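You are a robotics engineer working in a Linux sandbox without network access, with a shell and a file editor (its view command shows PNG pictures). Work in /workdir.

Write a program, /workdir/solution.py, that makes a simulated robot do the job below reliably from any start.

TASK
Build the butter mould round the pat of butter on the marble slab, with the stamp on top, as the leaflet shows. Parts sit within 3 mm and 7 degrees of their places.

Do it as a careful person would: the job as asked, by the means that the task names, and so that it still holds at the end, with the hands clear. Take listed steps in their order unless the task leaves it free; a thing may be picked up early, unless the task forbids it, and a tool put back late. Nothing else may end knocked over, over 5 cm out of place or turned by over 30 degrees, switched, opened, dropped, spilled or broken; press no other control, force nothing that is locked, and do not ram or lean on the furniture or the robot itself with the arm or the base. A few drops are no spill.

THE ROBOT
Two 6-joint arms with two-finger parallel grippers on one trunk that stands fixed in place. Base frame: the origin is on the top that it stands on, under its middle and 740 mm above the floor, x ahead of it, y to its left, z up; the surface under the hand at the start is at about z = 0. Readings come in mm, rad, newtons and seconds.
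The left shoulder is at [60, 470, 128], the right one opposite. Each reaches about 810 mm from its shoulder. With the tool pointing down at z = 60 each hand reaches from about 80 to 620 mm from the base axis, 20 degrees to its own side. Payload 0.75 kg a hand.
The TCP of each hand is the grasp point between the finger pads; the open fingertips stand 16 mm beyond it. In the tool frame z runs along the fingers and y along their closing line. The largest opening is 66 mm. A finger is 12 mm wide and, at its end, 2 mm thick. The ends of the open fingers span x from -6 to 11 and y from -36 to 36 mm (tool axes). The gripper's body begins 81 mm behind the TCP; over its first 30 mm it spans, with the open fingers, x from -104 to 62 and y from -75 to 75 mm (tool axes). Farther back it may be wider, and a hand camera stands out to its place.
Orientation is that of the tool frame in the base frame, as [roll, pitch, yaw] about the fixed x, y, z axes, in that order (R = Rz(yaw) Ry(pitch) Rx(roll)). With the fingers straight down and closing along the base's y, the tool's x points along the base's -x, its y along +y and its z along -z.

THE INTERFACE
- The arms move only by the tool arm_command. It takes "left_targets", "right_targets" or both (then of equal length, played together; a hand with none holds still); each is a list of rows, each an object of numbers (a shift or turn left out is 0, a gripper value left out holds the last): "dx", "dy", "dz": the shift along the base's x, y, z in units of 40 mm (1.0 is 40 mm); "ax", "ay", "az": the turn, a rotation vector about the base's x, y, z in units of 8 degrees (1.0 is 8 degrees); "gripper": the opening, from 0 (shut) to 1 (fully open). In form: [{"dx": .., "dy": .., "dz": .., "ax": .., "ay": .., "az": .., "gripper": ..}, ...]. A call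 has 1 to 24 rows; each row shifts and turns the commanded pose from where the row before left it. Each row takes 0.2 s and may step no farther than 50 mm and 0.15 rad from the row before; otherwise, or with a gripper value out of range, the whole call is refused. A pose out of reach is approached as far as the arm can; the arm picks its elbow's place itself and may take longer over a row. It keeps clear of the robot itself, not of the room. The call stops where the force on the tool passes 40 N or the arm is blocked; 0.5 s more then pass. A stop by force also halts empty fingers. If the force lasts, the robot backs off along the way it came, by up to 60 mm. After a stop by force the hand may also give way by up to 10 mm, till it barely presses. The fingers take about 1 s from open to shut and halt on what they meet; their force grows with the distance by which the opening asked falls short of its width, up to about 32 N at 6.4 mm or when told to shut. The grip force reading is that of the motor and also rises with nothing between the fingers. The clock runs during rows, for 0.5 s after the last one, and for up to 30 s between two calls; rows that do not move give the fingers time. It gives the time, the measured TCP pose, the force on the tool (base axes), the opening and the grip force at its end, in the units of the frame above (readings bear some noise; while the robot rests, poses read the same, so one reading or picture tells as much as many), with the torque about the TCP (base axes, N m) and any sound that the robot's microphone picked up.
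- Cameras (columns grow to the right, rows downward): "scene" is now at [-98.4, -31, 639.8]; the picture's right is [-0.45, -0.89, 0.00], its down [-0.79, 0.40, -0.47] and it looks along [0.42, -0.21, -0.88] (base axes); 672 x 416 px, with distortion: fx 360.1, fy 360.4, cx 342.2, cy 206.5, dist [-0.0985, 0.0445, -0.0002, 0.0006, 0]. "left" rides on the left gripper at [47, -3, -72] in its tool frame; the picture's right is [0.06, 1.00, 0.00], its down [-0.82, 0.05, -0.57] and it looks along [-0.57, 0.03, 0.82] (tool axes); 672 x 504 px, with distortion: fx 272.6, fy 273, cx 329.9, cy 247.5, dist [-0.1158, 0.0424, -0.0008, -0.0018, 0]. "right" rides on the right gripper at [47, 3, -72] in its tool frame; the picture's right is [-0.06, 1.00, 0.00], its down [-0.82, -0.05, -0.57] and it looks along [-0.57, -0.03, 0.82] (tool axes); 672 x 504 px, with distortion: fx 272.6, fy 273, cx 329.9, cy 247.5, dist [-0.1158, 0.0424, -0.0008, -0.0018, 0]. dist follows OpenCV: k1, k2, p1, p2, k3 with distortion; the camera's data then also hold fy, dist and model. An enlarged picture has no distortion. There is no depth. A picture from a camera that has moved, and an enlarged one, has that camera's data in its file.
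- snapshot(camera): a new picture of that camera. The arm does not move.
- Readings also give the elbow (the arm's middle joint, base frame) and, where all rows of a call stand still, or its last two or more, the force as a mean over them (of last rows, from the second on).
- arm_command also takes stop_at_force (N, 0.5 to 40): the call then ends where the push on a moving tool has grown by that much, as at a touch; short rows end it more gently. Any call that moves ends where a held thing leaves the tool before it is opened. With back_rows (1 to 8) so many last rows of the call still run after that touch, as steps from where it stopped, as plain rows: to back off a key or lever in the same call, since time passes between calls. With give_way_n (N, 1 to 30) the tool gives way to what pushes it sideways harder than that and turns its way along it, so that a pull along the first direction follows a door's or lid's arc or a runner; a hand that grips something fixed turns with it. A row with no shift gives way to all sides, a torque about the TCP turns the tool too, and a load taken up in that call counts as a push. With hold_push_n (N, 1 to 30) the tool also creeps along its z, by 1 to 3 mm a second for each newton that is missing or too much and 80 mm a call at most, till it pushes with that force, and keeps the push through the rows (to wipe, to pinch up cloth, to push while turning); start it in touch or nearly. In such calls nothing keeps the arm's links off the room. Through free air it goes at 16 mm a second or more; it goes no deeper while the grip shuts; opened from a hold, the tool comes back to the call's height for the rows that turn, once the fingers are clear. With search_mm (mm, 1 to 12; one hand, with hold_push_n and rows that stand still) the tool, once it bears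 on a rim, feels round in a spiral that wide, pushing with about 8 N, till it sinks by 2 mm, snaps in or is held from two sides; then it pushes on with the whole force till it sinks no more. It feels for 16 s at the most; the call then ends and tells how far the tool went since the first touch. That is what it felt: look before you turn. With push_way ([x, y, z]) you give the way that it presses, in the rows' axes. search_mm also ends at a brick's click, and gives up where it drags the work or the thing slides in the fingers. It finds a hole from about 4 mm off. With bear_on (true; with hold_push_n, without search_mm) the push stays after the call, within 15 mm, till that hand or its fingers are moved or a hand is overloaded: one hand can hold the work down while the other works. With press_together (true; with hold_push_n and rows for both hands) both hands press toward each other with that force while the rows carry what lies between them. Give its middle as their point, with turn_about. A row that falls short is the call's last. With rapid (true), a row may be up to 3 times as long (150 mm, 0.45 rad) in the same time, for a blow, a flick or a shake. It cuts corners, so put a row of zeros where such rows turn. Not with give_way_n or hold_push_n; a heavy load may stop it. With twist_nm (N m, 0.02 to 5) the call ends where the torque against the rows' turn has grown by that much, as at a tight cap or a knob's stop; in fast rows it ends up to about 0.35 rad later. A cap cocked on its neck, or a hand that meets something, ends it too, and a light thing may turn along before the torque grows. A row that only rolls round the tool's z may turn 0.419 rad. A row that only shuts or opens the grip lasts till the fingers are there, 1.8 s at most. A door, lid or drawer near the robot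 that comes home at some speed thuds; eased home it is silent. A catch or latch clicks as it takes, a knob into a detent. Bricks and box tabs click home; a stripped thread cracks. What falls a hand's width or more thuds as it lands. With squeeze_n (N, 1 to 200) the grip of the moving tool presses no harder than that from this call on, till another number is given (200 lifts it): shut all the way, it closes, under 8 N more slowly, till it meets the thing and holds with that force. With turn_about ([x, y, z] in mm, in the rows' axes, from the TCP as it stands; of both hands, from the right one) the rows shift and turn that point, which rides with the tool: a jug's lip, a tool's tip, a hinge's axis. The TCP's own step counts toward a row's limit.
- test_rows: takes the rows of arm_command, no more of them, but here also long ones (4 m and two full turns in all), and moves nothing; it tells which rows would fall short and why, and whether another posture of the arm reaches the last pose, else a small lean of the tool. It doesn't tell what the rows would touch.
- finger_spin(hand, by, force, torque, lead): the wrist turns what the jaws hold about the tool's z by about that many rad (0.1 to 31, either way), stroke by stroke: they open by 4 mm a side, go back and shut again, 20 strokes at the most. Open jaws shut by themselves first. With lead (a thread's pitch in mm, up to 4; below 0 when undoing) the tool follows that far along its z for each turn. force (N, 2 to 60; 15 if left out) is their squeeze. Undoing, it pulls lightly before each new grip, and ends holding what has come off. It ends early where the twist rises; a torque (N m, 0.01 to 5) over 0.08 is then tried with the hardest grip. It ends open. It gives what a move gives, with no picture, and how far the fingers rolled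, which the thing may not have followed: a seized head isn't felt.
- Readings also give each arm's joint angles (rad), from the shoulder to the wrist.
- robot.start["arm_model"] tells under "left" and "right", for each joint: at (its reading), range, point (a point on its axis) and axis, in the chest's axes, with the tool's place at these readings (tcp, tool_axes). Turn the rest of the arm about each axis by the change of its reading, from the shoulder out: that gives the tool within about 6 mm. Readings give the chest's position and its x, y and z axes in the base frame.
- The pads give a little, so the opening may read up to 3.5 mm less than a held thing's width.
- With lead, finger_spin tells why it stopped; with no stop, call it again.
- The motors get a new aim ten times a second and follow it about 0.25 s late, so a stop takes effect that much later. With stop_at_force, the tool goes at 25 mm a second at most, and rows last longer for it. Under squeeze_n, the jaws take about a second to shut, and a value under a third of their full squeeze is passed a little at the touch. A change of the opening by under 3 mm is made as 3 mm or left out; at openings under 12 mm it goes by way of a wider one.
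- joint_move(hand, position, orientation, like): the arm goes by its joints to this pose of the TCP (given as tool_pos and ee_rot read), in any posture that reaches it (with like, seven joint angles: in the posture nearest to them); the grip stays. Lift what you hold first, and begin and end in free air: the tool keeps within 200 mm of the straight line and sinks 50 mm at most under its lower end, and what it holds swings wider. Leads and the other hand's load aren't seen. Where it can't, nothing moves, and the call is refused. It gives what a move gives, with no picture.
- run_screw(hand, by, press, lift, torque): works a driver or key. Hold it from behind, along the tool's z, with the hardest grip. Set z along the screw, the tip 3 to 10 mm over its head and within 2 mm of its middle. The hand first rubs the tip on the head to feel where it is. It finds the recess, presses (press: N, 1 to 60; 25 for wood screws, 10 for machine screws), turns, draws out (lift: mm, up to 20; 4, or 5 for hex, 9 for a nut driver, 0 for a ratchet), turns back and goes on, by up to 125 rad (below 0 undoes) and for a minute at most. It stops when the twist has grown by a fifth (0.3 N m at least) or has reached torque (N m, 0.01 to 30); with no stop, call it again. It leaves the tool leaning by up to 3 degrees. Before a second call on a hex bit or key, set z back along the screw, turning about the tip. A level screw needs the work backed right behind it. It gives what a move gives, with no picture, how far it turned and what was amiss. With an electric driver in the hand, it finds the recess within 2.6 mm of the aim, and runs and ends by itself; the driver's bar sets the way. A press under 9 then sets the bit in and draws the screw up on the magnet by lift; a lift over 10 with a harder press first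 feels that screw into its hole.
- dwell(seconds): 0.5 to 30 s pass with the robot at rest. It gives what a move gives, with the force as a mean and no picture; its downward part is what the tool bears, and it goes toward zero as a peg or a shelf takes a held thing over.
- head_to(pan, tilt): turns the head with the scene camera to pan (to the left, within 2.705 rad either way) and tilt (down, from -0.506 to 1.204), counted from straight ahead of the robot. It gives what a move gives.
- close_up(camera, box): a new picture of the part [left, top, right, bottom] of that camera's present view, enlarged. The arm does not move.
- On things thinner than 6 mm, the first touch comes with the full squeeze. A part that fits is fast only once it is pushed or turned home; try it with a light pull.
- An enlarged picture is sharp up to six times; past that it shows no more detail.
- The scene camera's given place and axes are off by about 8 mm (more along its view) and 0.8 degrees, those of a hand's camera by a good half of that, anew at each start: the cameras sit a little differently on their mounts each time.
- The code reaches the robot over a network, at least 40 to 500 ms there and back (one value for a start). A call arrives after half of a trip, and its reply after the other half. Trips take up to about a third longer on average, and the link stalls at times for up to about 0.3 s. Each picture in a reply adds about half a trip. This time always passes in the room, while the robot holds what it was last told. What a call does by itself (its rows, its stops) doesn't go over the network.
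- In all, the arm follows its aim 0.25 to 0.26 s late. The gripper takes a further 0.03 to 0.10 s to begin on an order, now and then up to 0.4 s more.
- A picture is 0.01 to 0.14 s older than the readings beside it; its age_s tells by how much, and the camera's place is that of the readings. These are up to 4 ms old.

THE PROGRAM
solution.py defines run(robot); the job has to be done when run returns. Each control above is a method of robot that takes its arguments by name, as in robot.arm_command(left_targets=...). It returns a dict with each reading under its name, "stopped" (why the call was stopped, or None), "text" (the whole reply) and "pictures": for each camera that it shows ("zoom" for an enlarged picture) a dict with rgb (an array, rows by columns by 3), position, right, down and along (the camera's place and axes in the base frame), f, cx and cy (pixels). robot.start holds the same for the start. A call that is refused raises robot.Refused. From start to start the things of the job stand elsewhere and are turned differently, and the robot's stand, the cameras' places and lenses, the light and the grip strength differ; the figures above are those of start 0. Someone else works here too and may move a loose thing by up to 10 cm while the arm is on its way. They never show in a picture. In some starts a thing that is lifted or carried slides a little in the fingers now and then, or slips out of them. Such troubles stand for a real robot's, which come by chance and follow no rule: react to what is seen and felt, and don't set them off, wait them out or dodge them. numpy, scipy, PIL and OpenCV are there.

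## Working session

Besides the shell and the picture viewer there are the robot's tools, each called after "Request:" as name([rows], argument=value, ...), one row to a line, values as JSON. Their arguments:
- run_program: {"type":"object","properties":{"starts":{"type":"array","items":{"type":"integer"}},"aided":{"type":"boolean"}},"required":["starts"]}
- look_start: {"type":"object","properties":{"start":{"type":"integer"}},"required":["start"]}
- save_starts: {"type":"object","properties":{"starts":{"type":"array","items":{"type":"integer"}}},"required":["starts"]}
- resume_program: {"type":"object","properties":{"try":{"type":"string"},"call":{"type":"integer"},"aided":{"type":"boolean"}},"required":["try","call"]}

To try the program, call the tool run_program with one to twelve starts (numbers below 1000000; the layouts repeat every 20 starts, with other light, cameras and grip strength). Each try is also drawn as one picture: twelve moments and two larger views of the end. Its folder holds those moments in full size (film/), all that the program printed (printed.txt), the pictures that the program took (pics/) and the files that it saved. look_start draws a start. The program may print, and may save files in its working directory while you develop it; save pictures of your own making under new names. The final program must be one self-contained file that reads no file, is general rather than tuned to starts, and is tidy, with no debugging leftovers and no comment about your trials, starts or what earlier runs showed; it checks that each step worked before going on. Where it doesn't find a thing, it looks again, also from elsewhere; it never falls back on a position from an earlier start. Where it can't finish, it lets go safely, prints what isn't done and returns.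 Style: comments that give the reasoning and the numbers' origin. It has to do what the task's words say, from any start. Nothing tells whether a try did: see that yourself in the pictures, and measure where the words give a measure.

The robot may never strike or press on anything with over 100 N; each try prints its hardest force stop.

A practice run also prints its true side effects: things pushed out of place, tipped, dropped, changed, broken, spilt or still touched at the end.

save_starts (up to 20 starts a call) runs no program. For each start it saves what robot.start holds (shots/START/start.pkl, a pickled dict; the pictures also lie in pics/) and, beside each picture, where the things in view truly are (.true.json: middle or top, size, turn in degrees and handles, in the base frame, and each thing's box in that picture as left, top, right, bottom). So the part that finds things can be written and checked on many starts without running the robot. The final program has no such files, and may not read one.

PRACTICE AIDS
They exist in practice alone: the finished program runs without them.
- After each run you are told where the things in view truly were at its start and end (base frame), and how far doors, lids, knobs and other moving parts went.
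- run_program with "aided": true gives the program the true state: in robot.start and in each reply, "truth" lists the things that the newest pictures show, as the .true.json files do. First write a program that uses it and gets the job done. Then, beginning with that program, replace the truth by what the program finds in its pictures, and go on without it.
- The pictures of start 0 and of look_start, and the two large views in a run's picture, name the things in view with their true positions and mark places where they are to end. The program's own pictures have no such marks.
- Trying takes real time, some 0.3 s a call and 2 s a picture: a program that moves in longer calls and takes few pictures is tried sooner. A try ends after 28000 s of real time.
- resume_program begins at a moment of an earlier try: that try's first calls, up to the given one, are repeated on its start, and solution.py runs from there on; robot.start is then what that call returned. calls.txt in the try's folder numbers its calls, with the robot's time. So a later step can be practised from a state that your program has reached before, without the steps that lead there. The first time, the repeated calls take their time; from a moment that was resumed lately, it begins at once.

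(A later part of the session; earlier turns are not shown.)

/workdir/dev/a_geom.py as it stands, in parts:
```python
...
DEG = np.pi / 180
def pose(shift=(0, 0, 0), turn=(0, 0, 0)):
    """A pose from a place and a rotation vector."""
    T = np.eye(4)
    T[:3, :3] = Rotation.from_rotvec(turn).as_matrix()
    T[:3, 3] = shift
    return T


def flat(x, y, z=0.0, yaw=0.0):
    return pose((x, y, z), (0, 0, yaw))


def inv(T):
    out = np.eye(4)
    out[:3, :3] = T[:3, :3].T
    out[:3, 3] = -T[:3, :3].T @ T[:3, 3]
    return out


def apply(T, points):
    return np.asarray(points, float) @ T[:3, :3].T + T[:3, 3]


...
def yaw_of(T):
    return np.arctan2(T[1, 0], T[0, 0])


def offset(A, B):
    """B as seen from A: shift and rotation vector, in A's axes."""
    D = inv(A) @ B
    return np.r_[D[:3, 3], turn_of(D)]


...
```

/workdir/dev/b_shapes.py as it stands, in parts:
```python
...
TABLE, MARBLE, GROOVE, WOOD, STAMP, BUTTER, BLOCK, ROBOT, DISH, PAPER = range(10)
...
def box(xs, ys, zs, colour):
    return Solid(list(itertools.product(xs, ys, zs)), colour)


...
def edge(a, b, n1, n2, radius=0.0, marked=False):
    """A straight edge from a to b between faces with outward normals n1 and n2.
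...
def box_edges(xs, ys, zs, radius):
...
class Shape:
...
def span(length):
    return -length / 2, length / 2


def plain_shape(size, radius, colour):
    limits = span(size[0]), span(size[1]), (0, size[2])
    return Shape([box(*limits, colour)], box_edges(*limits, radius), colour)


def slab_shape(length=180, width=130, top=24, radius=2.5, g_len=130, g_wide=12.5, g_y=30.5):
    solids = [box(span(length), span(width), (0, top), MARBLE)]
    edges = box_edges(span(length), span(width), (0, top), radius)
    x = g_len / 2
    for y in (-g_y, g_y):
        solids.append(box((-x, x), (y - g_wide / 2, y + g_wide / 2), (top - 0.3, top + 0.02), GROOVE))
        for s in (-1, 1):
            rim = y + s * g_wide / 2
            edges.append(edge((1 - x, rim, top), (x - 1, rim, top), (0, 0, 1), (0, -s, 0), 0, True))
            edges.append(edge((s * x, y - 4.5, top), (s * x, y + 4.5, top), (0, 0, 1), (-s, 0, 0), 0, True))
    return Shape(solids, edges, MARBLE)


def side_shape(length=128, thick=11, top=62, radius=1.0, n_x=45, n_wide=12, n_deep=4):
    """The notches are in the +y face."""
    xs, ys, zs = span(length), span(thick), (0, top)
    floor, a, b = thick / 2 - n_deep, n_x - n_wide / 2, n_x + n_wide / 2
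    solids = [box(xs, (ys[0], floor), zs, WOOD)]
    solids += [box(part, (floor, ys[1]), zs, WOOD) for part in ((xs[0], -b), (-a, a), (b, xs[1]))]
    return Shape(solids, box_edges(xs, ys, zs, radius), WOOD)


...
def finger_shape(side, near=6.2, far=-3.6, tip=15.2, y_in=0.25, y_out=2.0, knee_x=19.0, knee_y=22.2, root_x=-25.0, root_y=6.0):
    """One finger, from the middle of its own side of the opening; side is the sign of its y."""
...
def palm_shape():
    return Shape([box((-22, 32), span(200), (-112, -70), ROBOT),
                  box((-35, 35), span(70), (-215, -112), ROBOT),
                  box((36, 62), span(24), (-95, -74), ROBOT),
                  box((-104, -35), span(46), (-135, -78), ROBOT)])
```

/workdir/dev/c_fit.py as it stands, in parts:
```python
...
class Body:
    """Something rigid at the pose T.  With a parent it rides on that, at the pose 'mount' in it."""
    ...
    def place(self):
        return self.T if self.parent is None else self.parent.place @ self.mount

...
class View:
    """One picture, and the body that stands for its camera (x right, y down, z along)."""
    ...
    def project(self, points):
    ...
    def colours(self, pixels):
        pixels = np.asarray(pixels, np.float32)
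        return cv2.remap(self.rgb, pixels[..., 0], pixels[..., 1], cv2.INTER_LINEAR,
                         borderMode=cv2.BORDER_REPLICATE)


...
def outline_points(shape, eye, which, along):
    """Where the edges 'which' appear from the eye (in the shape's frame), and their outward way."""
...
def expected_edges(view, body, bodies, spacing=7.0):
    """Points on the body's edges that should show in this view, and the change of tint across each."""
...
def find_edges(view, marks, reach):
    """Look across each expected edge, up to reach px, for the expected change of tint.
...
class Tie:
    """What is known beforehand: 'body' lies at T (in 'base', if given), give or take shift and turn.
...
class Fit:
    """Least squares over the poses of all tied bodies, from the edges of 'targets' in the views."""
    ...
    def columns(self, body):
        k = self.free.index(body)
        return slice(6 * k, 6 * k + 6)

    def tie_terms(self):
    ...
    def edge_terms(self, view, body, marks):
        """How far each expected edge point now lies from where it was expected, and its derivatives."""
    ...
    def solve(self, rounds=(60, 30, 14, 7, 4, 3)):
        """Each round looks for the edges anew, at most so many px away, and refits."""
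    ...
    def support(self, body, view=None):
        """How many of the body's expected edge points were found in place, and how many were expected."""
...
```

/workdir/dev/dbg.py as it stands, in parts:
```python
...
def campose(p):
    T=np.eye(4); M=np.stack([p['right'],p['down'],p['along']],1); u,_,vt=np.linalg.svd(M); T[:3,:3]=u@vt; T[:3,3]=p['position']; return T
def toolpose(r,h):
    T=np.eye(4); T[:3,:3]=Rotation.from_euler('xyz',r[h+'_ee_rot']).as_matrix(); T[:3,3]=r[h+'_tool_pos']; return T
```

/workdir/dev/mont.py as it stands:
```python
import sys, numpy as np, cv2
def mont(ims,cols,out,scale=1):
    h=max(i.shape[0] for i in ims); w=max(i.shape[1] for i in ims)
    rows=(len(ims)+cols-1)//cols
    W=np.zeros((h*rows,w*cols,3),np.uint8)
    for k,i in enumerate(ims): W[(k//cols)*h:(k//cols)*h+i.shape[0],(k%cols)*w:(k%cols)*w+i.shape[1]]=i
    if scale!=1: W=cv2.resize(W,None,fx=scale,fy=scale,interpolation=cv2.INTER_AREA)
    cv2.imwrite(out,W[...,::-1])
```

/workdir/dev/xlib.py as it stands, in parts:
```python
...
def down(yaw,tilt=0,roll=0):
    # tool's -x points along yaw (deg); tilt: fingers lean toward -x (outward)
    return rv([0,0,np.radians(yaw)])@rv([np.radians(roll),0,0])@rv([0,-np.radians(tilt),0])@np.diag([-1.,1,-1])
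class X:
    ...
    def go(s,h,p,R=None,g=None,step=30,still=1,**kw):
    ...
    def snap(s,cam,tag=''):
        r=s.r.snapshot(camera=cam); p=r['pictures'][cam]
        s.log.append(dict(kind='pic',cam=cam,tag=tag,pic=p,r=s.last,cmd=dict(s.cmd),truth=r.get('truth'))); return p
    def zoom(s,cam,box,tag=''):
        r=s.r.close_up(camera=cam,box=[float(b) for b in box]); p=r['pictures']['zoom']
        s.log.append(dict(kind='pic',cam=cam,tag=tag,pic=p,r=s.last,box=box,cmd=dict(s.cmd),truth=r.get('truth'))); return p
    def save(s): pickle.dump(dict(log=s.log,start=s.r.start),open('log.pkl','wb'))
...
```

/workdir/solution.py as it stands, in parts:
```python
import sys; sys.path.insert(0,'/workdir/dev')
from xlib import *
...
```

View /tmp/m0.png

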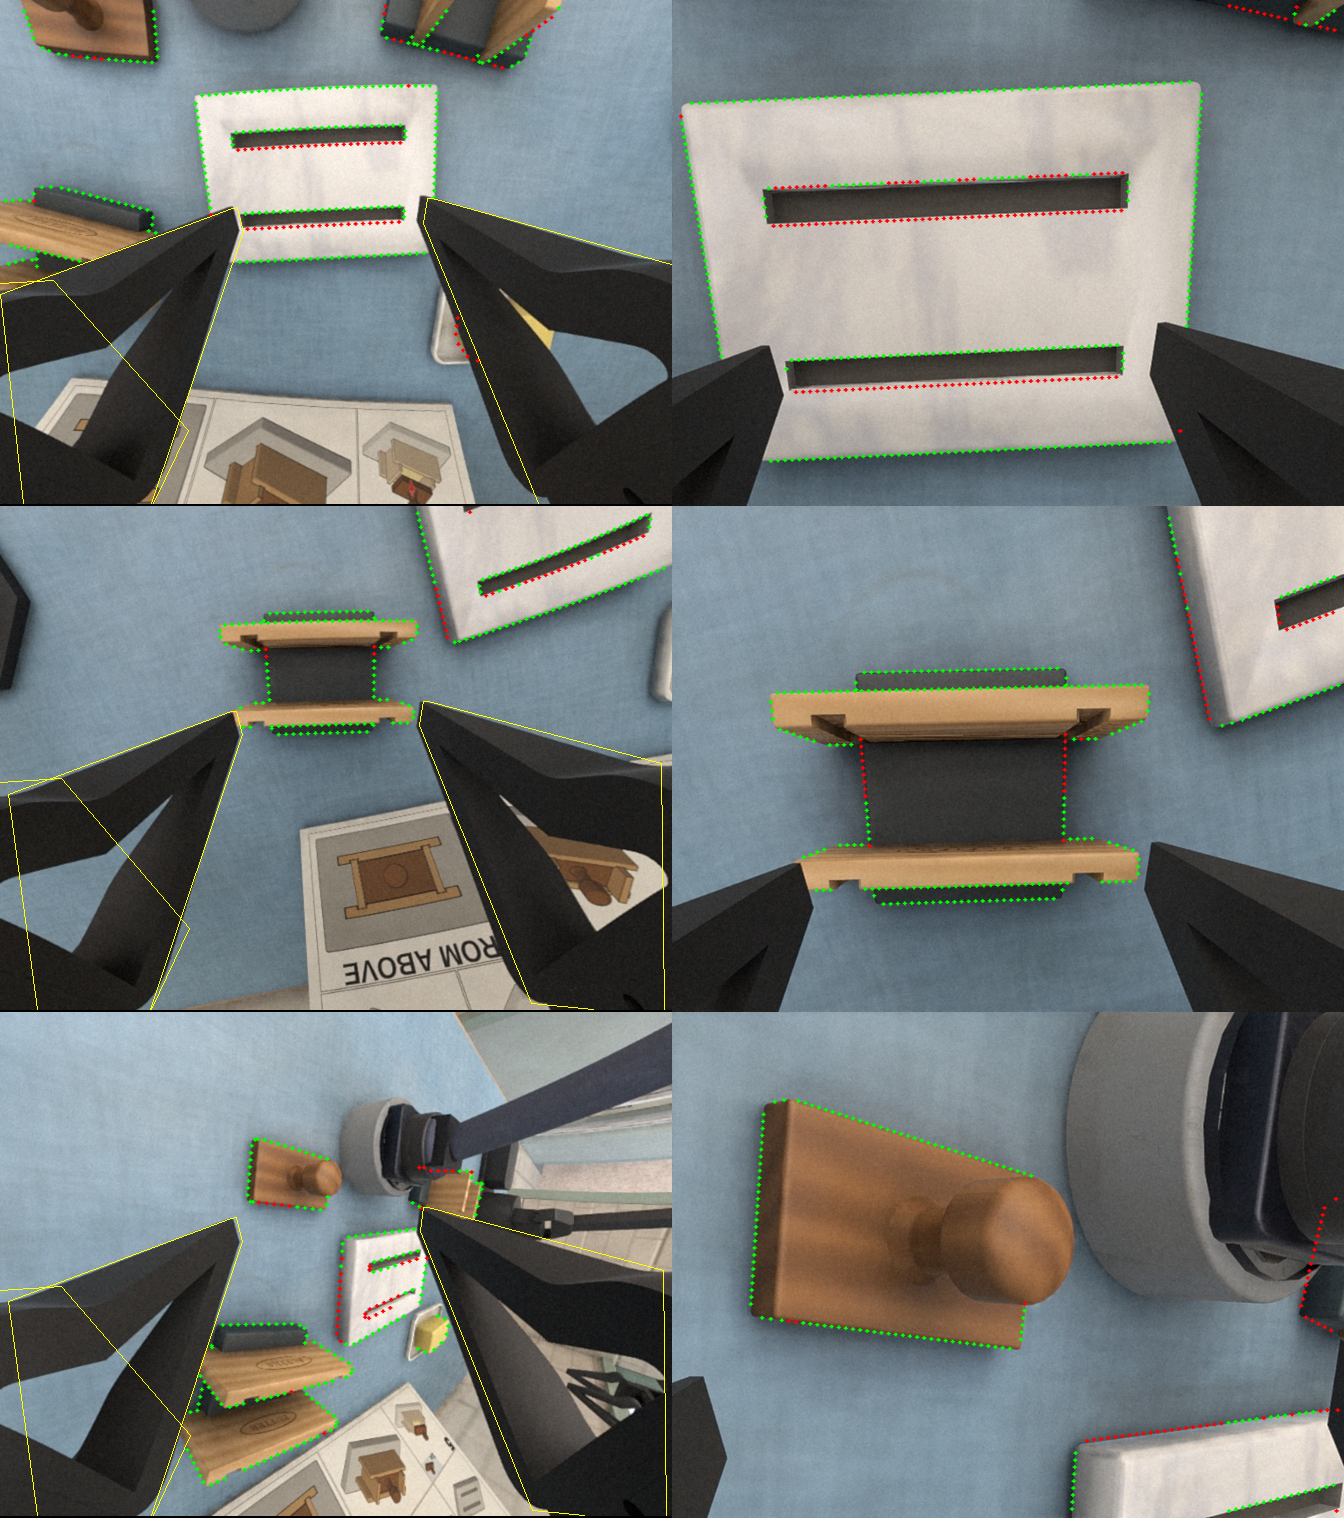

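```bash
cd /workdir; cat > dev/calib.py <<'E'
import sys,pickle,time; sys.path.insert(0,'/workdir/dev')
from dbg import *
np.set_printoptions(precision=2,suppress=True,linewidth=150)
D=pickle.load(open('runs/005_start5/log.pkl','rb')); L=[e for e in D['log'] if e['kind']=='pic']
def pl(c): return lambda a,b,h,radius: plain_shape((a,b,h),radius,c)
MK={'grooved marble slab':(slab_shape,dict(length=180,width=130,radius=2.5,g_len=129,g_wide=11.7,g_y=30.5),('radius','g_len','g_wide','g_y')),
'long mould side':(side_shape,dict(length=128,thick=11,top=62,radius=1.0),('thick','radius','length','top')),
'short mould end':(pl(WOOD),dict(a=8,b=56,h=66,radius=1),('a','b','h','radius')),
'pat of butter':(pl(BUTTER),dict(a=76,b=45,h=36,radius=3),('a','b','h','radius')),
'butter stamp':(stamp_shape,dict(length=80,width=48,plate=12,radius=1.5),('length','width','plate','radius')),
'long slotted block':(pl(BLOCK),dict(a=90,b=100,h=20,radius=2),('radius',)),'small slotted block':(pl(BLOCK),dict(a=110,b=50,h=20,radius=2),('radius',)),'butter dish':(pl(DISH),dict(a=125,b=95,h=4,radius=1),())}
B=[Body(t['name'],MK[t['name']][0](**MK[t['name']][1]),flat(*t['centre'][:2],t['foot_top_z'][0],t['yaw']*DEG)) for t in D['start']['truth'] if t['name'] in MK]
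tg=[b for b in B if b.name!='butter dish']
bt=[Tie(b,b.T,(.4,.4,.01),(.01,.01,.4)) for b in tg]
S=[]
for i in (0,2,4,6,8,10,12,14,16,20,22,24,26):
    e=L[i]; h=e['cam']; Tt=toolpose(e['r'],h)
    hand=Body('hand',palm_shape(),Tt.copy()); cam=Body('cam',parent=hand,mount=inv(Tt)@campose(e['pic']))
    F=[Body('f',finger_shape(s),parent=hand,mount=flat(0,s*33)) for s in(-1,1)]
    views=[View(e['pic'],cam),View(L[i+1]['pic'],cam)]
    ties=[Tie(hand,Tt,8,3.5,about=flat(0,0,-200))]
    Fit(views[:1],tg,B+F+[hand],ties).solve()
    S.append((views,B+F+[hand],ties))
# scene close-ups of run 003
import json,glob
from PIL import Image
sc=None;vs=[]
for k in (6,7,8,9,10):
    p=json.load(open(f'runs/003_start5/pics/{k:03d}_zoom.json')); p['rgb']=np.array(Image.open(f'runs/003_start5/pics/{k:03d}_zoom.png').convert('RGB'))
    sc=sc or Body('scene',T=campose(p)); vs.append(View(p,sc))
t=[Tie(sc,sc.T,10,1)]; Fit(vs,tg,B,t).solve((100,60,30,14,7,4)); S.append((vs,B,t)); print('scene',offset(t[0].T,sc.T)*[1,1,1,57,57,57])
P=[(n,k) for n in MK for k in MK[n][2]]; P0={p:MK[p[0]][1][p[1]] for p in P}
for it in range(7):
    allf=Fit([],tg,B,bt+[t for s in S for t in s[2]])
    H0,g0=allf.tie_terms(); n=allf.size; H=np.zeros((n+len(P),)*2); g=np.zeros(n+len(P)); H[:n,:n]=H0; g[:n]=g0
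    for j,p in enumerate(P): H[n+j,n+j]+=1; g[n+j]+=P0[p]-MK[p[0]][1][p[1]]
    pert={p:MK[p[0]][0](**{**MK[p[0]][1],p[1]:MK[p[0]][1][p[1]]+0.05}) for p in P}
    res={}
    for views,bodies,ties in S:
        for v in views:
            if v.dist.any() and it>1: continue
            for b in tg:
                m=expected_edges(v,b,bodies)
                if m is None: continue
                off,found=find_edges(v,m,np.full(len(m['px']),7. if it<3 else 4.))
                _,J=allf.edge_terms(v,b,m); JP=np.zeros((len(J),len(P)))
                eye=apply(inv(b.T),v.camera.place[:3,3])
                for j,p in enumerate(P):
                    if p[0]==b.name: JP[:,j]=np.sum((v.project(apply(b.T,outline_points(pert[p],eye,m['which'],m['along'])[0]))-m['px'])*m['normal'],1)/0.05
                J=np.c_[J,JP]; wd=(2 if it<2 else 0.8); w=found/(1+(off/wd)**2)**2/0.4**2*np.minimum(1,8/np.bincount(m['which'])[m['which']])
                H+=J.T*w@J; g+=J.T@(w*off)
                for k in np.unique(m['which']):
                    s=(m['which']==k)&found
                    if s.sum()>8: res.setdefault((b.name,k),[]).append(round(float(np.median((off*m['scale'])[s])),2))
    st=np.linalg.solve(H,g); C=np.sqrt(np.diag(np.linalg.inv(H)))
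    for b in allf.free: d=st[allf.columns(b)]; b.T=b.T@pose(d[:3],d[3:])
    for j,p in enumerate(P): MK[p[0]][1][p[1]]+=st[n+j]
    for b in B: b.shape=MK[b.name][0](**MK[b.name][1])
for j,p in enumerate(P): print(p,round(MK[p[0]][1][p[1]],2),round(C[n+j],2))
for k in sorted(res):
    if 'block' not in k[0]: print(k[0][:12],k[1],res[k])
for b in B: print(b.name,b.T[:3,3],round(yaw_of(b.T)/DEG,2))
pickle.dump((S,B),open('/tmp/cal.pkl','wb'))
E
python3 dev/calib.py
```

```text
scene [-0.37  1.64 -2.24 -0.02  0.54  0.36]
('grooved marble slab', 'radius') 2.96 0.1
('grooved marble slab', 'g_len') 129.86 0.07
('grooved marble slab', 'g_wide') 11.53 0.03
('grooved marble slab', 'g_y') 30.5 0.02
('long mould side', 'thick') 10.96 0.05
('long mould side', 'radius') 1.12 0.11
('long mould side', 'length') 127.94 0.06
('long mould side', 'top') 61.95 0.1
('short mould end', 'a') 7.96 0.06
('short mould end', 'b') 56.32 0.07
('short mould end', 'h') 65.96 0.14
('short mould end', 'radius') 1.07 0.12
('pat of butter', 'a') 75.67 0.12
('pat of butter', 'b') 44.84 0.12
('pat of butter', 'h') 35.82 0.18
('pat of butter', 'radius') 3.96 0.24
('butter stamp', 'length') 80.14 0.08
('butter stamp', 'width') 48.08 0.06
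('butter stamp', 'plate') 12.21 0.16
('butter stamp', 'radius') 1.36 0.18
('long slotted block', 'radius') 1.88 0.14
('small slotted block', 'radius') 2.01 0.16
butter stamp 0 [-0.0]
butter stamp 1 [0.01, -0.01]
butter stamp 2 [0.01, 0.01, -0.01, -0.82]
butter stamp 3 [0.0]
butter stamp 5 [0.0, -0.01]
butter stamp 6 [-0.01, 0.0]
butter stamp 7 [-0.46, 0.01]
grooved marb 0 [-0.41, -0.39, -0.03, -0.62, -0.54]
grooved marb 1 [0.03, 0.05, 0.01, 0.09]
grooved marb 2 [-0.52, -0.54]
grooved marb 3 [-0.01, -0.02, -0.01, -0.0, 0.05, -0.0]
grooved marb 5 [-1.11, -0.8, -1.55, -1.69]
grooved marb 6 [-0.01, 0.0, -0.0, 0.04, -0.03]
grooved marb 7 [-0.01, 0.01, 0.01, 0.05, -0.04, -0.01]
grooved marb 12 [0.32, 0.32, -0.02, 1.47, 0.88, -0.01, 0.01, -0.03]
grooved marb 14 [0.01, 0.02, -0.05, 0.04, 0.03, 0.05, -0.07]
grooved marb 16 [-0.0, 0.0, -0.0, -0.05, 0.11, 0.02, -0.01]
grooved marb 18 [1.45, 1.42, -0.01, -0.03, -0.01]
long mould s 0 [0.01, 0.03]
long mould s 1 [-0.03, -0.0, -0.0, -0.0, 0.02, 0.01, 0.01]
long mould s 2 [0.02]
long mould s 3 [0.0, 0.02, -0.01]
long mould s 8 [-0.0, 0.0]
long mould s 9 [-0.03, -0.06, 0.02, 0.01, -0.14]
long mould s 10 [-0.06, 0.24, -0.03, 0.07, 0.03]
pat of butte 0 [0.03, 0.28]
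pat of butte 1 [-0.05]
pat of butte 3 [0.02, -0.01, -0.01]
pat of butte 4 [-0.03]
pat of butte 5 [0.04]
pat of butte 6 [-0.22, 0.04]
pat of butte 7 [-0.02, 0.01]
pat of butte 8 [0.05]
pat of butte 9 [0.02]
short mould  6 [0.03, -0.0, 0.01]
short mould  7 [-0.01, 0.03, 0.03, -0.01]
short mould  8 [-0.03, -0.04, -0.04, 0.01]
short mould  9 [0.01, -0.05]
short mould  11 [0.02, -0.0]
grooved marble slab [158.83  61.64   0.  ] -85.69
long mould side [ 201.53 -135.76    8.  ] -103.42
short mould end [ 36.2  189.47   8.  ] -98.85
long mould side [ 256.03 -148.75    8.  ] -103.41
short mould end [ 27.9  136.02   8.  ] -98.77
pat of butter [290.98 240.27   4.  ] -85.16
butter stamp [  45.9  -109.37   -0.  ] -91.97
butter dish [291. 240.   0.] -89.0
long slotted block [ 228.74 -142.34   -0.  ] -103.4
small slotted block [ 32.05 162.8    0.  ] -98.79
```

```bash
cd /workdir; cat > /tmp/t.py <<'E'
import sys,pickle,time; sys.path.insert(0,'dev')
from dbg import *
S,B=pickle.load(open('/tmp/cal.pkl','rb'))
def rect(v,T,o,ex,ey,w,h,s):
    a,b=np.meshgrid(np.arange(w*s)/s,np.arange(h*s)/s)
    P=np.array(o)+a[...,None]*np.array(ex)+b[...,None]*np.array(ey)
    im=v.colours(v.project(apply(T,P))).astype(np.uint8).copy()
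    for k in range(0,int(w)+1,2): cv2.line(im,(k*s,0),(k*s,8),(0,255,0),1)
    for k in range(0,int(h)+1,2): cv2.line(im,(0,k*s),(8,k*s),(0,255,0),1)
    return im
ims=[]
for k in (0,1,2):
    for y in (20,-40): ims.append(rect(S[k][0][1],B[0].T,(45,y,24),(1,0,0),(0,1,0),26,20,16))
for k in (4,5,6):
    ims.append(rect(S[k][0][1],B[1].T,(32,-8,62),(1,0,0),(0,1,0),26,20,16))
for k in (5,6):
    ims.append(rect(S[k][0][1],B[1].T,(32,5.5,64),(1,0,0),(0,0,-1),26,20,16))
ims.append(rect(S[5][0][1],B[3].T,(-58,5.5,64),(1,0,0),(0,0,-1),26,20,16))
mont(ims,3,'/tmp/m0.png')
E
python3 /tmp/t.py
```

```text
(no output)
```

View /tmp/m0.png

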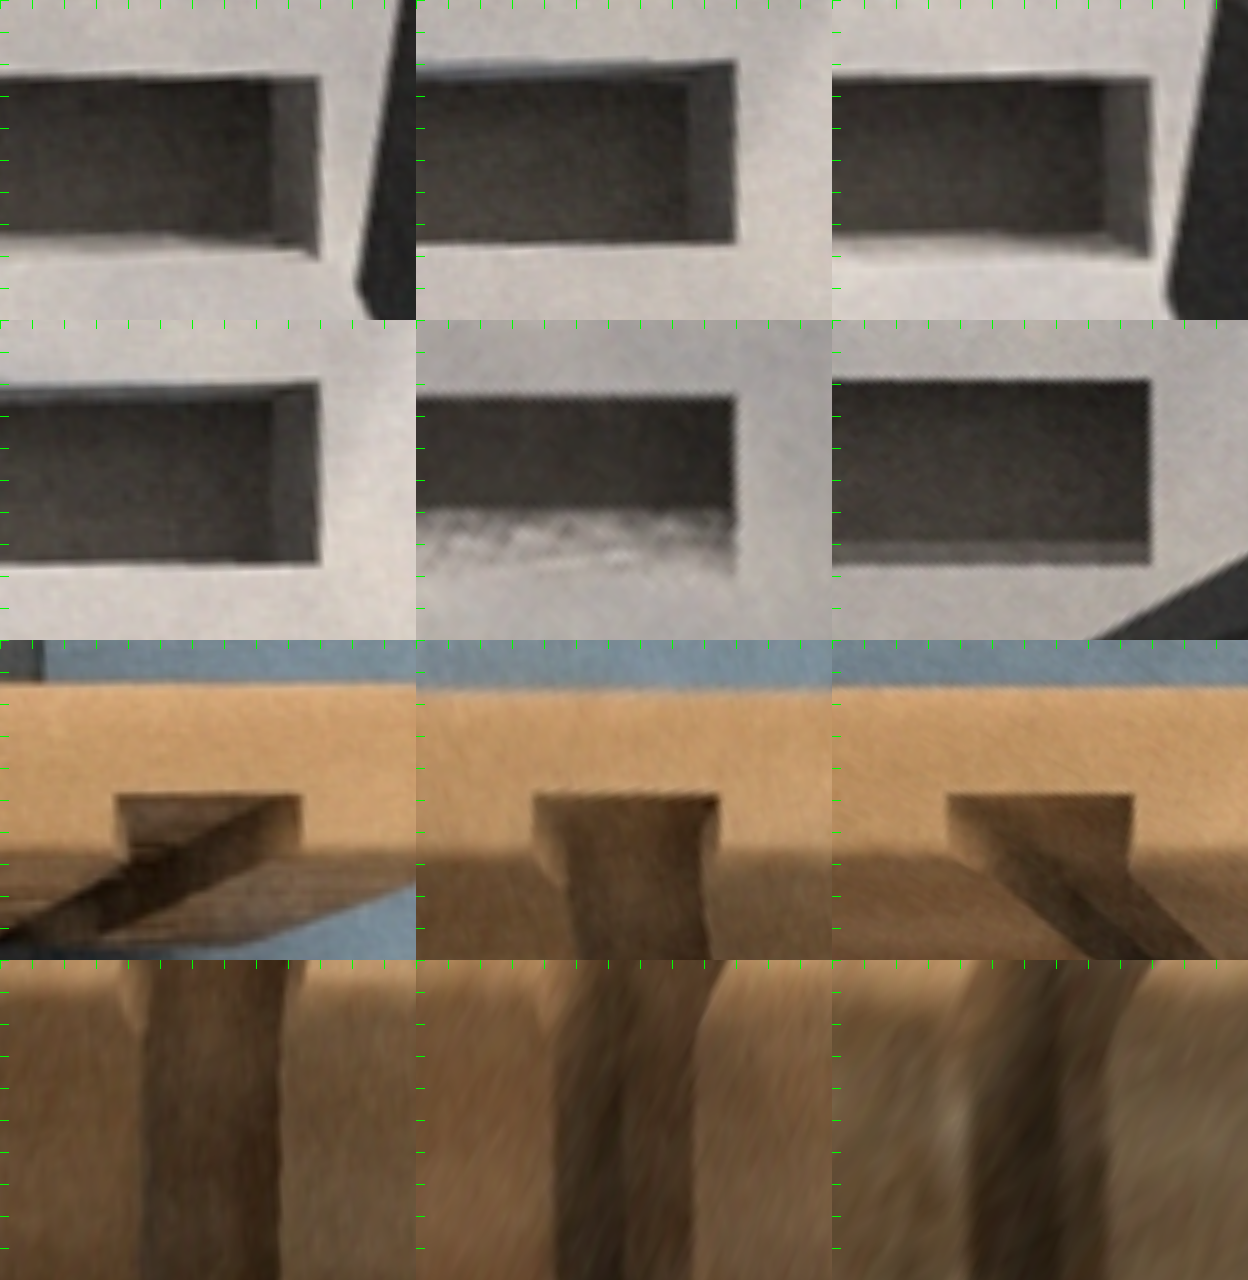

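```bash
cd /workdir; cat > dev/d_kin.py <<'E'
from c_fit import *
# ======================================================================
# The arm's joints
# ======================================================================
ALONG_X = pose(turn=(0, -np.pi / 2, 0)) @ np.diag([-1.0, 1, -1, 1])     # the tool, stretched out along +x


def turn_about(axis, angle):
    c, s, T = np.cos(angle), np.sin(angle), np.eye(4)
    i, j = (axis + 1) % 3, (axis + 2) % 3
    T[i, i], T[i, j], T[j, i], T[j, j] = c, -s, s, c
    return T


class Joints:
    """Waist, upper arm (from upright), elbow (from straight), and the roll, pitch and roll of the wrist."""

    def __init__(self, model, chest):
        points = np.array(model["point"], float)
        self.shoulder = points[1] + chest
        self.upper = np.linalg.norm(points[3] - points[1])
        self.fore = np.linalg.norm(points[5] - points[3])
        self.hand = np.linalg.norm(np.array(model["tcp"]) - points[5])

    def frames(self, q):
        """The poses of the elbow, the wrist and the tool."""
        T = flat(*self.shoulder) @ turn_about(2, q[0]) @ turn_about(1, q[1] - np.pi / 2)
        elbow = T @ flat(self.upper, 0) @ turn_about(1, q[2])
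        wrist = elbow @ flat(self.fore, 0) @ turn_about(0, q[3]) @ turn_about(1, q[4]) @ turn_about(0, q[5])
        return elbow, wrist, wrist @ flat(self.hand, 0) @ ALONG_X

    def tool(self, q):
        return self.frames(q)[2]

    def solve(self, T):
        """The joint angles for a tool pose, elbow up; None if it is too far."""
        d = T[:3, 3] - self.hand * T[:3, 2] - self.shoulder
        far = np.linalg.norm(d)
        bend = (far ** 2 - self.upper ** 2 - self.fore ** 2) / (2 * self.upper * self.fore)
        if bend >= 1:
            return None
        waist, elbow = np.arctan2(d[1], d[0]), np.arccos(bend)
        upper = np.arccos(d[2] / far) - np.arctan2(self.fore * np.sin(elbow), self.upper + self.fore * bend)
        W = (turn_about(2, waist) @ turn_about(1, upper + elbow - np.pi / 2)).T @ T @ ALONG_X.T
        return np.array([waist, upper, elbow, np.arctan2(W[1, 0], -W[2, 0]), np.arccos(np.clip(W[0, 0], -1, 1)),
                         np.arctan2(W[0, 1], W[0, 2])])
E
cat > solution.py <<'E'
import sys; sys.path.insert(0,'/workdir/dev')
from xlib import *
from d_kin import *
def run(robot):
    x=X(robot); h='right'
    J=Joints(robot.start['arm_model'][h],np.array(robot.start['chest position']))
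    t=robot.start['truth'][0]; c=np.array(t['centre']); yaw=t['yaw']%180
    x.go('left',[250,350,250])
    R=down(yaw); p=c+[0,0,120]-R[:,0]*25
    x.go(h,p+[0,0,60],R); x.go(h,p,R,still=3)
    T=np.eye(4); T[:3,:3]=R; T[:3,3]=p; q0=J.solve(T); print(q0,np.abs(J.tool(q0)-T).max(),x.last['right_joint angles'])
    step=np.array([1,1.5,1.5,2.5,2.5,2.5])*0.002
    seq=list(range(0,7))+list(range(5,-7,-1))+list(range(-5,4))+[2.5,2,1.5,1,1,1.25,1.5,1.75,2]
    for k in seq:
        T=J.tool(q0+k*step); x.go(h,T[:3,3],T[:3,:3],still=0)
        x.zoom(h,[110,0,560,337],k)
    x.snap('scene')
    x.save()
E
```

```text
(no output)
```

Request:
run_program(starts=[1,9], aided=true)

```text
start 1: the program ran to its end; ended at 55 s after 78 calls; force stops 0; side effects: none; picture: runs/006_start1/film.png
truly, at the start (base frame, mm): grooved marble slab middle [231.0, -95.0, 12.0], turned -91.0 degrees; long mould side middle [185.0, -309.0, 39.0], turned -88.0 degrees; short mould end middle [161.0, 120.0, 41.0], turned -100.0 degrees; long mould side middle [241.0, -307.0, 39.0], turned -88.0 degrees; short mould end middle [152.0, 67.0, 41.0], turned -100.0 degrees; pat of butter middle [304.0, 139.0, 22.0], turned -72.0 degrees; butter stamp middle [351.0, -147.0, 28.0], turned -80.0 degrees; butter dish middle [304.0, 139.0, 6.0], turned -76.0 degrees; small slotted block middle [157.0, 94.0, 10.0], turned -100.0 degrees; leaflet middle [530.0, -184.0, 133.0], turned -96.0 degrees; long slotted block middle [213.0, -308.0, 10.0], turned -88.0 degrees
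truly, at the end (base frame, mm): grooved marble slab middle [231.0, -95.0, 12.0], turned -91.0 degrees; long mould side middle [185.0, -309.0, 39.0], turned -88.0 degrees; short mould end middle [161.0, 120.0, 41.0], turned -100.0 degrees; long mould side middle [241.0, -307.0, 39.0], turned -88.0 degrees; short mould end middle [152.0, 67.0, 41.0], turned -100.0 degrees; pat of butter middle [304.0, 139.0, 22.0], turned -72.0 degrees; butter stamp middle [351.0, -147.0, 28.0], turned -80.0 degrees; small slotted block middle [157.0, 94.0, 10.0], turned -100.0 degrees; butter dish middle [304.0, 139.0, 6.0], turned -76.0 degrees; long slotted block middle [213.0, -308.0, 10.0], turned -88.0 degrees; leaflet middle [530.0, -184.0, 133.0], turned -96.0 degrees
[ 1.16630724e+00  4.85024658e-01  1.30981010e+00  8.59578987e-17
  1.34675790e+00 -3.87035798e-01] 1.9895196601282805e-13 [1.161, 0.286, 0.0, 1.503, 0.01, 1.358, -0.393]

start 9: the program ran to its end; ended at 46 s after 78 calls; force stops 0; side effects: none; picture: runs/006_start9/film.png
truly, at the start (base frame, mm): grooved marble slab middle [332.0, -47.0, 12.0], turned -20.0 degrees; long mould side middle [345.0, -236.0, 39.0], turned -84.0 degrees; short mould end middle [300.0, 178.0, 41.0], turned -103.0 degrees; long mould side middle [401.0, -230.0, 39.0], turned -84.0 degrees; short mould end middle [288.0, 125.0, 41.0], turned -103.0 degrees; pat of butter middle [444.0, 134.0, 22.0], turned -85.0 degrees; butter stamp middle [89.0, -240.0, 28.0], turned -20.0 degrees; small slotted block middle [294.0, 152.0, 10.0], turned -103.0 degrees; butter dish middle [444.0, 134.0, 6.0], turned -89.0 degrees; long slotted block middle [373.0, -233.0, 10.0], turned -84.0 degrees; leaflet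 middle [638.0, 9.0, 133.0], turned -85.0 degrees
truly, at the end (base frame, mm): grooved marble slab middle [332.0, -47.0, 12.0], turned -20.0 degrees; long mould side middle [345.0, -236.0, 39.0], turned -84.0 degrees; short mould end middle [300.0, 178.0, 41.0], turned -103.0 degrees; long mould side middle [401.0, -230.0, 39.0], turned -84.0 degrees; short mould end middle [288.0, 125.0, 41.0], turned -103.0 degrees; pat of butter middle [444.0, 134.0, 22.0], turned -85.0 degrees; butter stamp middle [89.0, -240.0, 28.0], turned -20.0 degrees; long slotted block middle [373.0, -233.0, 10.0], turned -84.0 degrees; small slotted block middle [294.0, 152.0, 10.0], turned -103.0 degrees; butter dish middle [444.0, 134.0, 6.0], turned -89.0 degrees; leaflet middle [638.0, 9.0, 133.0], turned -85.0 degrees
[ 1.04849869e+00  7.09694846e-01  9.55978732e-01  2.19709369e-16
  1.47591908e+00 -1.74402811e+00] 7.105427357601002e-14 [1.047, 0.546, 0.0, 1.101, 0.005, 1.532, -1.742]
```

```bash
cd /workdir; python3 - <<'E'
import re
s=open('dev/b_shapes.py').read()
a=s.index('def slab_shape'); b=s.index('def side_shape')
s=s[:a]+'''def slab_shape(length=180, width=130, top=24, radius=3.0, g_len=130, g_wide=11.6, g_y=30.5):
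    solids = [box(span(length), span(width), (0, top), MARBLE)]
    # The lower edges fade into their shadow, and a groove's outer wall may gleam: leave those out.
    edges = [e for e in box_edges(span(length), span(width), (0, top), radius) if e[5] > 0]
    x = g_len / 2
    for y in (-g_y, g_y):
        solids.append(box((-x, x), (y - g_wide / 2, y + g_wide / 2), (top - 0.3, top + 0.02), GROOVE))
        for s in (-1, 1):
            rim = y + s * g_wide / 2
            edges.append(edge((1 - x, rim, top), (x - 1, rim, top), (0, 0, 1), (0, -s, 0), 0, s * y < 0))
            edges.append(edge((s * x, y - 4.5, top), (s * x, y + 4.5, top), (0, 0, 1), (-s, 0, 0), 0, True))
    return Shape(solids, edges, MARBLE)


'''+s[b:]
s=s.replace('n_wide=12','n_wide=11.6')
open('dev/b_shapes.py','w').write(s)
E
cat > /tmp/t.py <<'E'
import sys,pickle,time; sys.path.insert(0,'dev')
from dbg import *
from d_kin import *
np.set_printoptions(precision=1,suppress=True,linewidth=170)
out=[]
for run in ('006_start1','006_start9'):
    D=pickle.load(open(f'runs/{run}/log.pkl','rb')); L=[e for e in D['log'] if e['kind']=='pic' and e['cam']=='right']
    t=D['start']['truth'][0]; slab=Body('slab',slab_shape(),flat(*t['centre'][:2],0,t['yaw']*DEG))
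    h='right'; J=Joints(D['start']['arm_model'][h],np.array(D['start']['chest position']))
    prev=None; rows=[]
    for e in L:
        Tt=toolpose(e['r'],h)
        hand=Body('hand',palm_shape(),Tt.copy() if prev is None else prev@Tt); cam=Body('cam',parent=hand,mount=inv(Tt)@campose(e['pic']) if prev is None else cam.mount)
        F=[Body('f',finger_shape(s),parent=hand,mount=flat(0,s*33)) for s in(-1,1)]
        v=View(e['pic'],cam)
        f=Fit([v],[slab],[slab,hand]+F,[Tie(hand,Tt,8,3.5,about=flat(0,0,-200))]).solve((80,60,30,14,7,4,3) if prev is None else (14,7,4,3))
        prev=hand.T@inv(Tt)
        C=np.eye(4); C[:3,3],C[:3,:3]=e['cmd'][h]
        qc,qr,qt=J.solve(C),J.solve(Tt),J.solve(hand.T)
        rows.append(np.r_[e['tag'],qc,qr,qt,hand.T[:3,3]-Tt[:3,3],e['r']['right_force']])
    print(f.support(slab),np.sqrt(np.diag(f.doubt))*[100,100,100,1000,1000,1000])
    out.append(np.array(rows))
pickle.dump(out,open('/tmp/hy.pkl','wb'))
import matplotlib
E
python3 /tmp/t.py; cat > /tmp/t2.py <<'E'
import pickle,numpy as np
np.set_printoptions(precision=1,suppress=True,linewidth=200,formatter={'float':lambda v:'%5.1f'%v})
for R in pickle.load(open('/tmp/hy.pkl','rb')):
    print('k  | read-cmd (mrad) | true-read (mrad, rel. to first) | true-read mm rel');print((R[0,13:19]-R[0,7:13])*1000,R[0,19:22])
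    for r in R: print('%5.2f'%r[0],(r[7:13]-r[1:7])*1000,((r[13:19]-r[7:13])-(R[0,13:19]-R[0,7:13]))*1000,r[19:22]-R[0,19:22])
E
python3 /tmp/t2.py
```

```text
(204, 205) [39.3 22.9 12.   2.   2.4  0.8]
(206, 207) [42.1 25.6 12.6  2.1  2.5  0.8]
k  | read-cmd (mrad) | true-read (mrad, rel. to first) | true-read mm rel
[ -6.7   5.7  -8.2  21.8   4.1 -51.7] [ -0.7   1.9   0.0]
 0.00 [ -5.9  -4.1  -2.4  11.9  11.3  -4.7] [  0.0   0.0   0.0   0.0   0.0   0.0] [  0.0   0.0   0.0]
 1.00 [ -7.5  -3.5  -3.9  12.8   5.6  -8.6] [ -0.6   0.4  -0.3   0.4   0.3  -1.4] [  0.2  -0.0  -0.1]
 2.00 [ -7.7  -5.2  -3.9  14.6   1.2 -15.3] [ -0.3   0.0   2.1   0.3   0.4   0.1] [ -0.2  -0.6  -0.6]
 3.00 [ -9.4  -4.7  -4.6  15.6   5.4 -10.9] [ -0.0  -0.5   1.3   0.1  -0.6   0.0] [ -0.1  -0.1  -0.1]
 4.00 [ -8.3  -3.8  -6.4  15.5   8.0 -14.6] [ -0.8  -0.3   1.6   1.2  -1.2  -1.3] [  0.0  -0.1  -0.2]
 5.00 [ -9.7  -5.2  -2.8  15.1   5.7 -11.8] [ -0.9  -0.9   1.4   1.9  -0.7  -2.1] [ -0.1  -0.1   0.1]
 6.00 [ -8.8  -5.7   1.7  15.6   2.9  -8.8] [  0.4   0.5   0.0   1.8   0.7  -1.9] [ -0.6   0.2  -0.1]
 5.00 [ -5.0  -0.7   4.4  14.3   8.2  -4.5] [ -0.7  -0.2   0.6   1.7  -0.6  -0.9] [ -0.1   0.1   0.0]
 4.00 [ -5.3   2.2   7.5  20.3  12.1  -9.1] [ -1.4  -0.0   0.4   0.8   0.4  -2.3] [  0.3  -0.2   0.0]
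 3.00 [ -4.9   5.0   9.5  20.2  14.4  -6.8] [ -0.5  -0.1  -0.8   1.3   1.6   0.3] [ -0.1   0.0   0.4]
 2.00 [ -5.8   8.2   7.0  20.1  14.6  -8.9] [ -1.0  -0.1   0.7  -1.0  -0.6  -2.3] [  0.5  -0.2  -0.1]
 1.00 [ -4.5  11.4   4.8  19.3  17.0  -5.6] [ -0.8  -0.4   1.0   1.2  -0.9  -0.3] [  0.0  -0.1  -0.1]
 0.00 [ -6.4  14.3   2.1  20.8  17.0 -10.9] [ -0.5  -0.5   0.4  -1.4  -3.2   0.8] [  0.7   0.3   0.1]
-1.00 [ -6.4  15.7   5.2  20.5  17.2 -13.9] [  0.1   0.5  -0.1  -2.1  -1.2   1.2] [  0.4   0.1  -0.2]
-2.00 [ -4.2  19.3   7.2  21.0  15.3  -7.8] [ -0.2  -0.5   0.1  -0.2  -0.0  -0.0] [  0.1  -0.1   0.2]
-3.00 [ -5.9  22.0   1.7  22.1  20.0 -10.6] [ -0.3  -0.8   0.3   0.3  -0.7  -1.6] [  0.1  -0.0   0.2]
-4.00 [ -5.8  22.4   4.3  21.5  17.9  -6.4] [  0.1  -2.7   0.2  -0.0  -2.5  -0.3] [  0.2   0.4   1.1]
-5.00 [ -4.5  20.3   6.1  16.9  15.2  -4.8] [  0.6  -1.5   1.4  -0.5  -1.3   0.2] [ -0.2  -0.1   0.1]
-6.00 [ -3.5  20.8   8.6  20.4  14.8  -9.5] [ -0.1  -0.9  -0.2  -0.7  -1.1   0.5] [  0.3   0.1   0.3]
-5.00 [ -6.1  16.8   4.0  16.7   9.6 -15.4] [  0.8  -0.7   0.9  -1.0  -1.0   1.9] [ -0.1  -0.0  -0.1]
-4.00 [ -6.9  14.0  -0.3  11.4   5.8 -10.1] [  0.0  -1.0   1.6   0.4  -1.6  -0.7] [ -0.0  -0.1  -0.1]
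-3.00 [ -7.7  11.1  -2.8  14.9   3.9 -15.8] [  0.4  -1.1   1.7  -0.2  -1.6   1.2] [ -0.1  -0.1  -0.1]
-2.00 [ -9.7   7.1  -2.0  17.1   2.5 -13.5] [  0.3  -0.5  -0.1  -0.3   0.5   0.1] [ -0.1  -0.1   0.2]
-1.00 [ -7.3   5.3  -3.1  16.2   2.6 -15.1] [  0.1  -1.1   1.2   2.5  -1.5   0.3] [ -0.4   0.2   0.1]
 0.00 [ -7.6   1.5  -4.6  13.6   6.5 -10.8] [ -0.1  -0.3   0.4  -0.1   0.1   0.3] [  0.0  -0.2   0.0]
 1.00 [ -9.5  -1.8  -2.9  13.3   4.4 -14.7] [ -0.4   0.3  -0.7   1.6   0.8  -1.0] [ -0.1   0.1   0.1]
 2.00 [ -9.3  -3.6   0.4  15.4   4.2 -11.9] [  0.7  -0.4   0.7   1.4   3.1   0.5] [ -0.9  -0.5   0.0]
 3.00 [ -8.5  -4.2  -1.2  15.4   4.7 -13.0] [ -0.8   0.4  -0.8   2.6   0.7  -2.0] [ -0.1   0.2   0.1]
 2.50 [ -8.1  -2.1   0.3  19.8   7.5 -11.6] [ -0.3   0.1  -0.4   0.9   0.6  -1.1] [ -0.1   0.1   0.2]
 2.00 [ -7.1  -0.5   1.5  17.5   8.4 -10.0] [ -0.2   0.1   0.3   0.1   0.4  -0.0] [ -0.0  -0.1  -0.0]
 1.50 [ -5.8   2.3   1.4  19.2  13.0  -7.0] [ -0.5  -1.1   1.8   0.8  -1.7  -0.6] [ -0.0  -0.1   0.0]
 1.00 [ -5.2   3.7   2.5  16.9  14.1  -5.9] [  0.1  -0.9   1.7   0.6  -1.8   0.9] [ -0.2   0.0  -0.1]
 1.00 [ -5.7   2.9   3.5  17.7  12.2  -6.6] [  0.6   0.0   0.2  -0.3  -0.1   1.7] [ -0.2   0.1  -0.0]
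 1.25 [ -5.4   2.3   2.1  14.5  10.6  -6.6] [ -0.4  -0.2   0.6   1.7  -0.1   0.3] [ -0.2  -0.0  -0.0]
 1.50 [ -5.4   1.3   2.0  14.1   7.1  -7.7] [ -0.6   0.3  -0.7   0.6   0.9   0.3] [  0.1  -0.0   0.1]
 1.75 [ -5.8   0.8   0.5  12.8   6.3  -8.8] [ -0.7   0.2  -0.3   0.8   0.7   0.2] [  0.1  -0.1   0.1]
 2.00 [ -6.6   0.1  -0.6  11.1  11.6 -10.1] [ -0.6   0.1  -0.1   1.5  -0.2  -0.1] [ -0.0   0.1   0.0]
k  | read-cmd (mrad) | true-read (mrad, rel. to first) | true-read mm rel
[ -3.3  22.2 -50.2 -49.9  66.9 -81.6] [  8.9  -7.8   4.4]
 0.00 [ -0.8  32.2 -49.9   5.7  55.8   3.5] [  0.0   0.0   0.0   0.0   0.0   0.0] [  0.0   0.0   0.0]
 1.00 [ -3.2  28.2 -47.3   6.4  54.3  -1.4] [ -0.8   1.7  -2.3   1.4   0.6  -0.9] [  0.3   0.3  -0.2]
 2.00 [ -5.2  24.9 -36.2   8.5  47.8  -6.2] [ -0.7   2.1  -3.3  -0.1   2.1  -0.3] [  0.5   0.2  -0.1]
 3.00 [ -2.7  22.7 -38.0   3.3  46.5   2.2] [ -1.0   1.3  -2.8   0.0   3.5  -0.6] [  0.5  -0.1   0.3]
 4.00 [ -4.9  20.2 -35.8   5.5  48.1  -3.9] [ -0.8   0.7  -0.7  -1.0   1.0   0.5] [  0.6  -0.1  -0.0]
 5.00 [ -5.8  17.2 -31.9   5.5  43.9  -7.6] [ -1.7   1.4  -2.4   0.4   3.3  -0.6] [  0.8  -0.2   0.2]
 6.00 [ -7.5  15.7 -36.6   9.6  51.1  -3.4] [ -0.1  -0.1  -0.4  -2.3   1.5   0.2] [  0.5  -0.1   0.3]
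 5.00 [ -4.2  18.9 -33.6   6.8  52.9  -0.2] [ -1.0   0.3  -0.8   0.3   1.0   0.0] [  0.5   0.1   0.3]
 4.00 [ -2.2  19.8 -33.4  12.4  57.0   1.9] [ -0.8   1.7  -3.5  -0.8   3.8  -1.0] [  0.6   0.0   0.3]
 3.00 [ -0.3  22.4 -30.5  10.4  56.7  -2.5] [ -0.7   2.7  -4.6  -0.3   3.7   1.2] [  0.6   0.4   0.2]
 2.00 [ -0.9  25.7 -30.5   9.4  51.3   2.8] [ -0.4   1.9  -3.3  -0.6   2.4  -0.1] [  0.5   0.3   0.1]
 1.00 [  0.0  29.8 -34.6   6.3  58.2  -1.5] [ -2.0   1.0  -2.0   1.3   0.7  -0.1] [  0.9   0.0   0.2]
 0.00 [ -4.2  32.1 -32.4  11.3  57.7  -0.6] [ -1.0   1.3  -2.5   1.1   1.7   0.3] [  0.4   0.2   0.2]
-1.00 [ -2.2  35.1 -36.1  10.6  59.4  -3.0] [  0.0   0.4   0.2   0.1  -1.3   0.4] [  0.1   0.3  -0.2]
-2.00 [ -2.5  37.9 -34.2  10.8  52.5   0.3] [  0.3  -0.5   1.2  -0.6  -2.8   0.5] [  0.1   0.3  -0.1]
-3.00 [ -2.1  40.4 -31.0  10.9  55.0  -4.9] [  0.1   0.3  -0.5  -0.5   0.2   0.9] [  0.1   0.0   0.0]
-4.00 [ -0.8  41.7 -35.1  10.9  57.6  -0.2] [  1.0   1.8  -2.5  -1.3   0.6   1.5] [ -0.1   0.4  -0.1]
-5.00 [ -0.8  45.8 -34.9  10.3  56.0  -3.7] [  0.7  -1.2   2.4  -0.5  -2.8  -0.1] [ -0.3   0.1  -0.1]
-6.00 [ -0.8  40.7 -31.2  10.1  48.8  -0.5] [  0.6  -0.0   0.6  -0.8  -1.3   0.3] [ -0.1   0.0  -0.2]
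-5.00 [ -2.4  36.3 -33.9   3.7  51.9  -5.0] [  0.1   1.1  -1.1   0.7  -1.2  -0.2] [  0.0   0.3  -0.2]
-4.00 [ -4.8  33.6 -37.9   5.5  49.0  -3.9] [  0.4   0.8  -0.6   0.4  -0.4  -0.2] [ -0.3   0.2  -0.3]
-3.00 [ -6.6  29.5 -38.7   8.0  51.6  -9.2] [  0.3   1.0  -1.3   0.1  -1.1   0.8] [  0.0   0.4  -0.2]
-2.00 [ -2.4  28.2 -37.4   3.7  47.9  -5.0] [  0.6  -0.7   1.7  -0.8  -1.6   2.4] [ -0.2  -0.0  -0.1]
-1.00 [ -3.9  24.2 -38.7   6.8  48.8  -4.1] [  0.4   0.2   0.0  -1.6   0.1   0.4] [  0.1  -0.1  -0.1]
 0.00 [ -5.2  20.9 -41.5   6.8  49.8  -8.8] [  0.3   1.2  -1.1  -0.9   0.3   0.7] [  0.1   0.1  -0.3]
 1.00 [ -5.1  18.0 -40.2   7.3  51.5  -3.2] [ -1.1   2.0  -3.6   1.1   2.7  -1.4] [  0.4   0.1   0.1]
 2.00 [ -6.9  16.0 -37.9   9.4  52.4  -7.8] [ -0.4   1.2  -2.6  -0.9   3.0  -0.1] [  0.4  -0.1   0.2]
 3.00 [ -3.3  15.1 -33.4   4.7  51.0  -5.5] [ -0.3  -0.4   0.9  -0.9  -1.1   0.6] [  0.4   0.1   0.0]
 2.50 [ -2.2  15.5 -29.8   7.2  52.4  -2.9] [ -0.5   1.0  -1.6  -0.8   1.3   0.4] [  0.5   0.1   0.1]
 2.00 [ -0.3  17.1 -30.3   8.4  52.6   0.7] [ -1.4   1.1  -2.1   0.5   2.1  -0.7] [  0.6  -0.0   0.2]
 1.50 [ -1.3  18.8 -32.7  11.5  54.7   3.2] [ -1.0   1.2  -2.7  -0.3   2.6  -1.3] [  0.6  -0.0   0.3]
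 1.00 [ -0.8  21.1 -39.8   7.6  59.1  -0.0] [ -0.4   0.3  -0.4  -0.3  -0.0  -0.4] [  0.3   0.1   0.0]
 1.00 [ -1.0  21.1 -39.5   8.1  55.9  -0.3] [ -0.6   0.4  -0.6  -0.3   0.2  -0.6] [  0.4   0.0   0.0]
 1.25 [ -1.5  20.4 -40.0   6.9  54.3  -1.5] [ -0.7   0.5  -0.9  -0.2   0.4  -0.7] [  0.4  -0.0   0.1]
 1.50 [ -2.0  19.7 -40.5   5.6  52.8  -2.8] [ -0.7   0.4  -0.5  -0.2  -0.1  -0.6] [  0.5   0.0  -0.0]
 1.75 [ -3.0  18.4 -36.3   8.1  54.9  -5.0] [ -1.1   1.4  -2.6   0.9   1.4  -0.4] [  0.5   0.2   0.1]
 2.00 [ -3.6  17.0 -35.7   7.2  51.0  -6.4] [ -0.8   1.9  -3.2   0.4   2.3  -0.1] [  0.5   0.2   0.1]Traceback (most recent call last):
  File "/tmp/t.py", line 24, in <module>
    import matplotlib
ModuleNotFoundError: No module named 'matplotlib'
```

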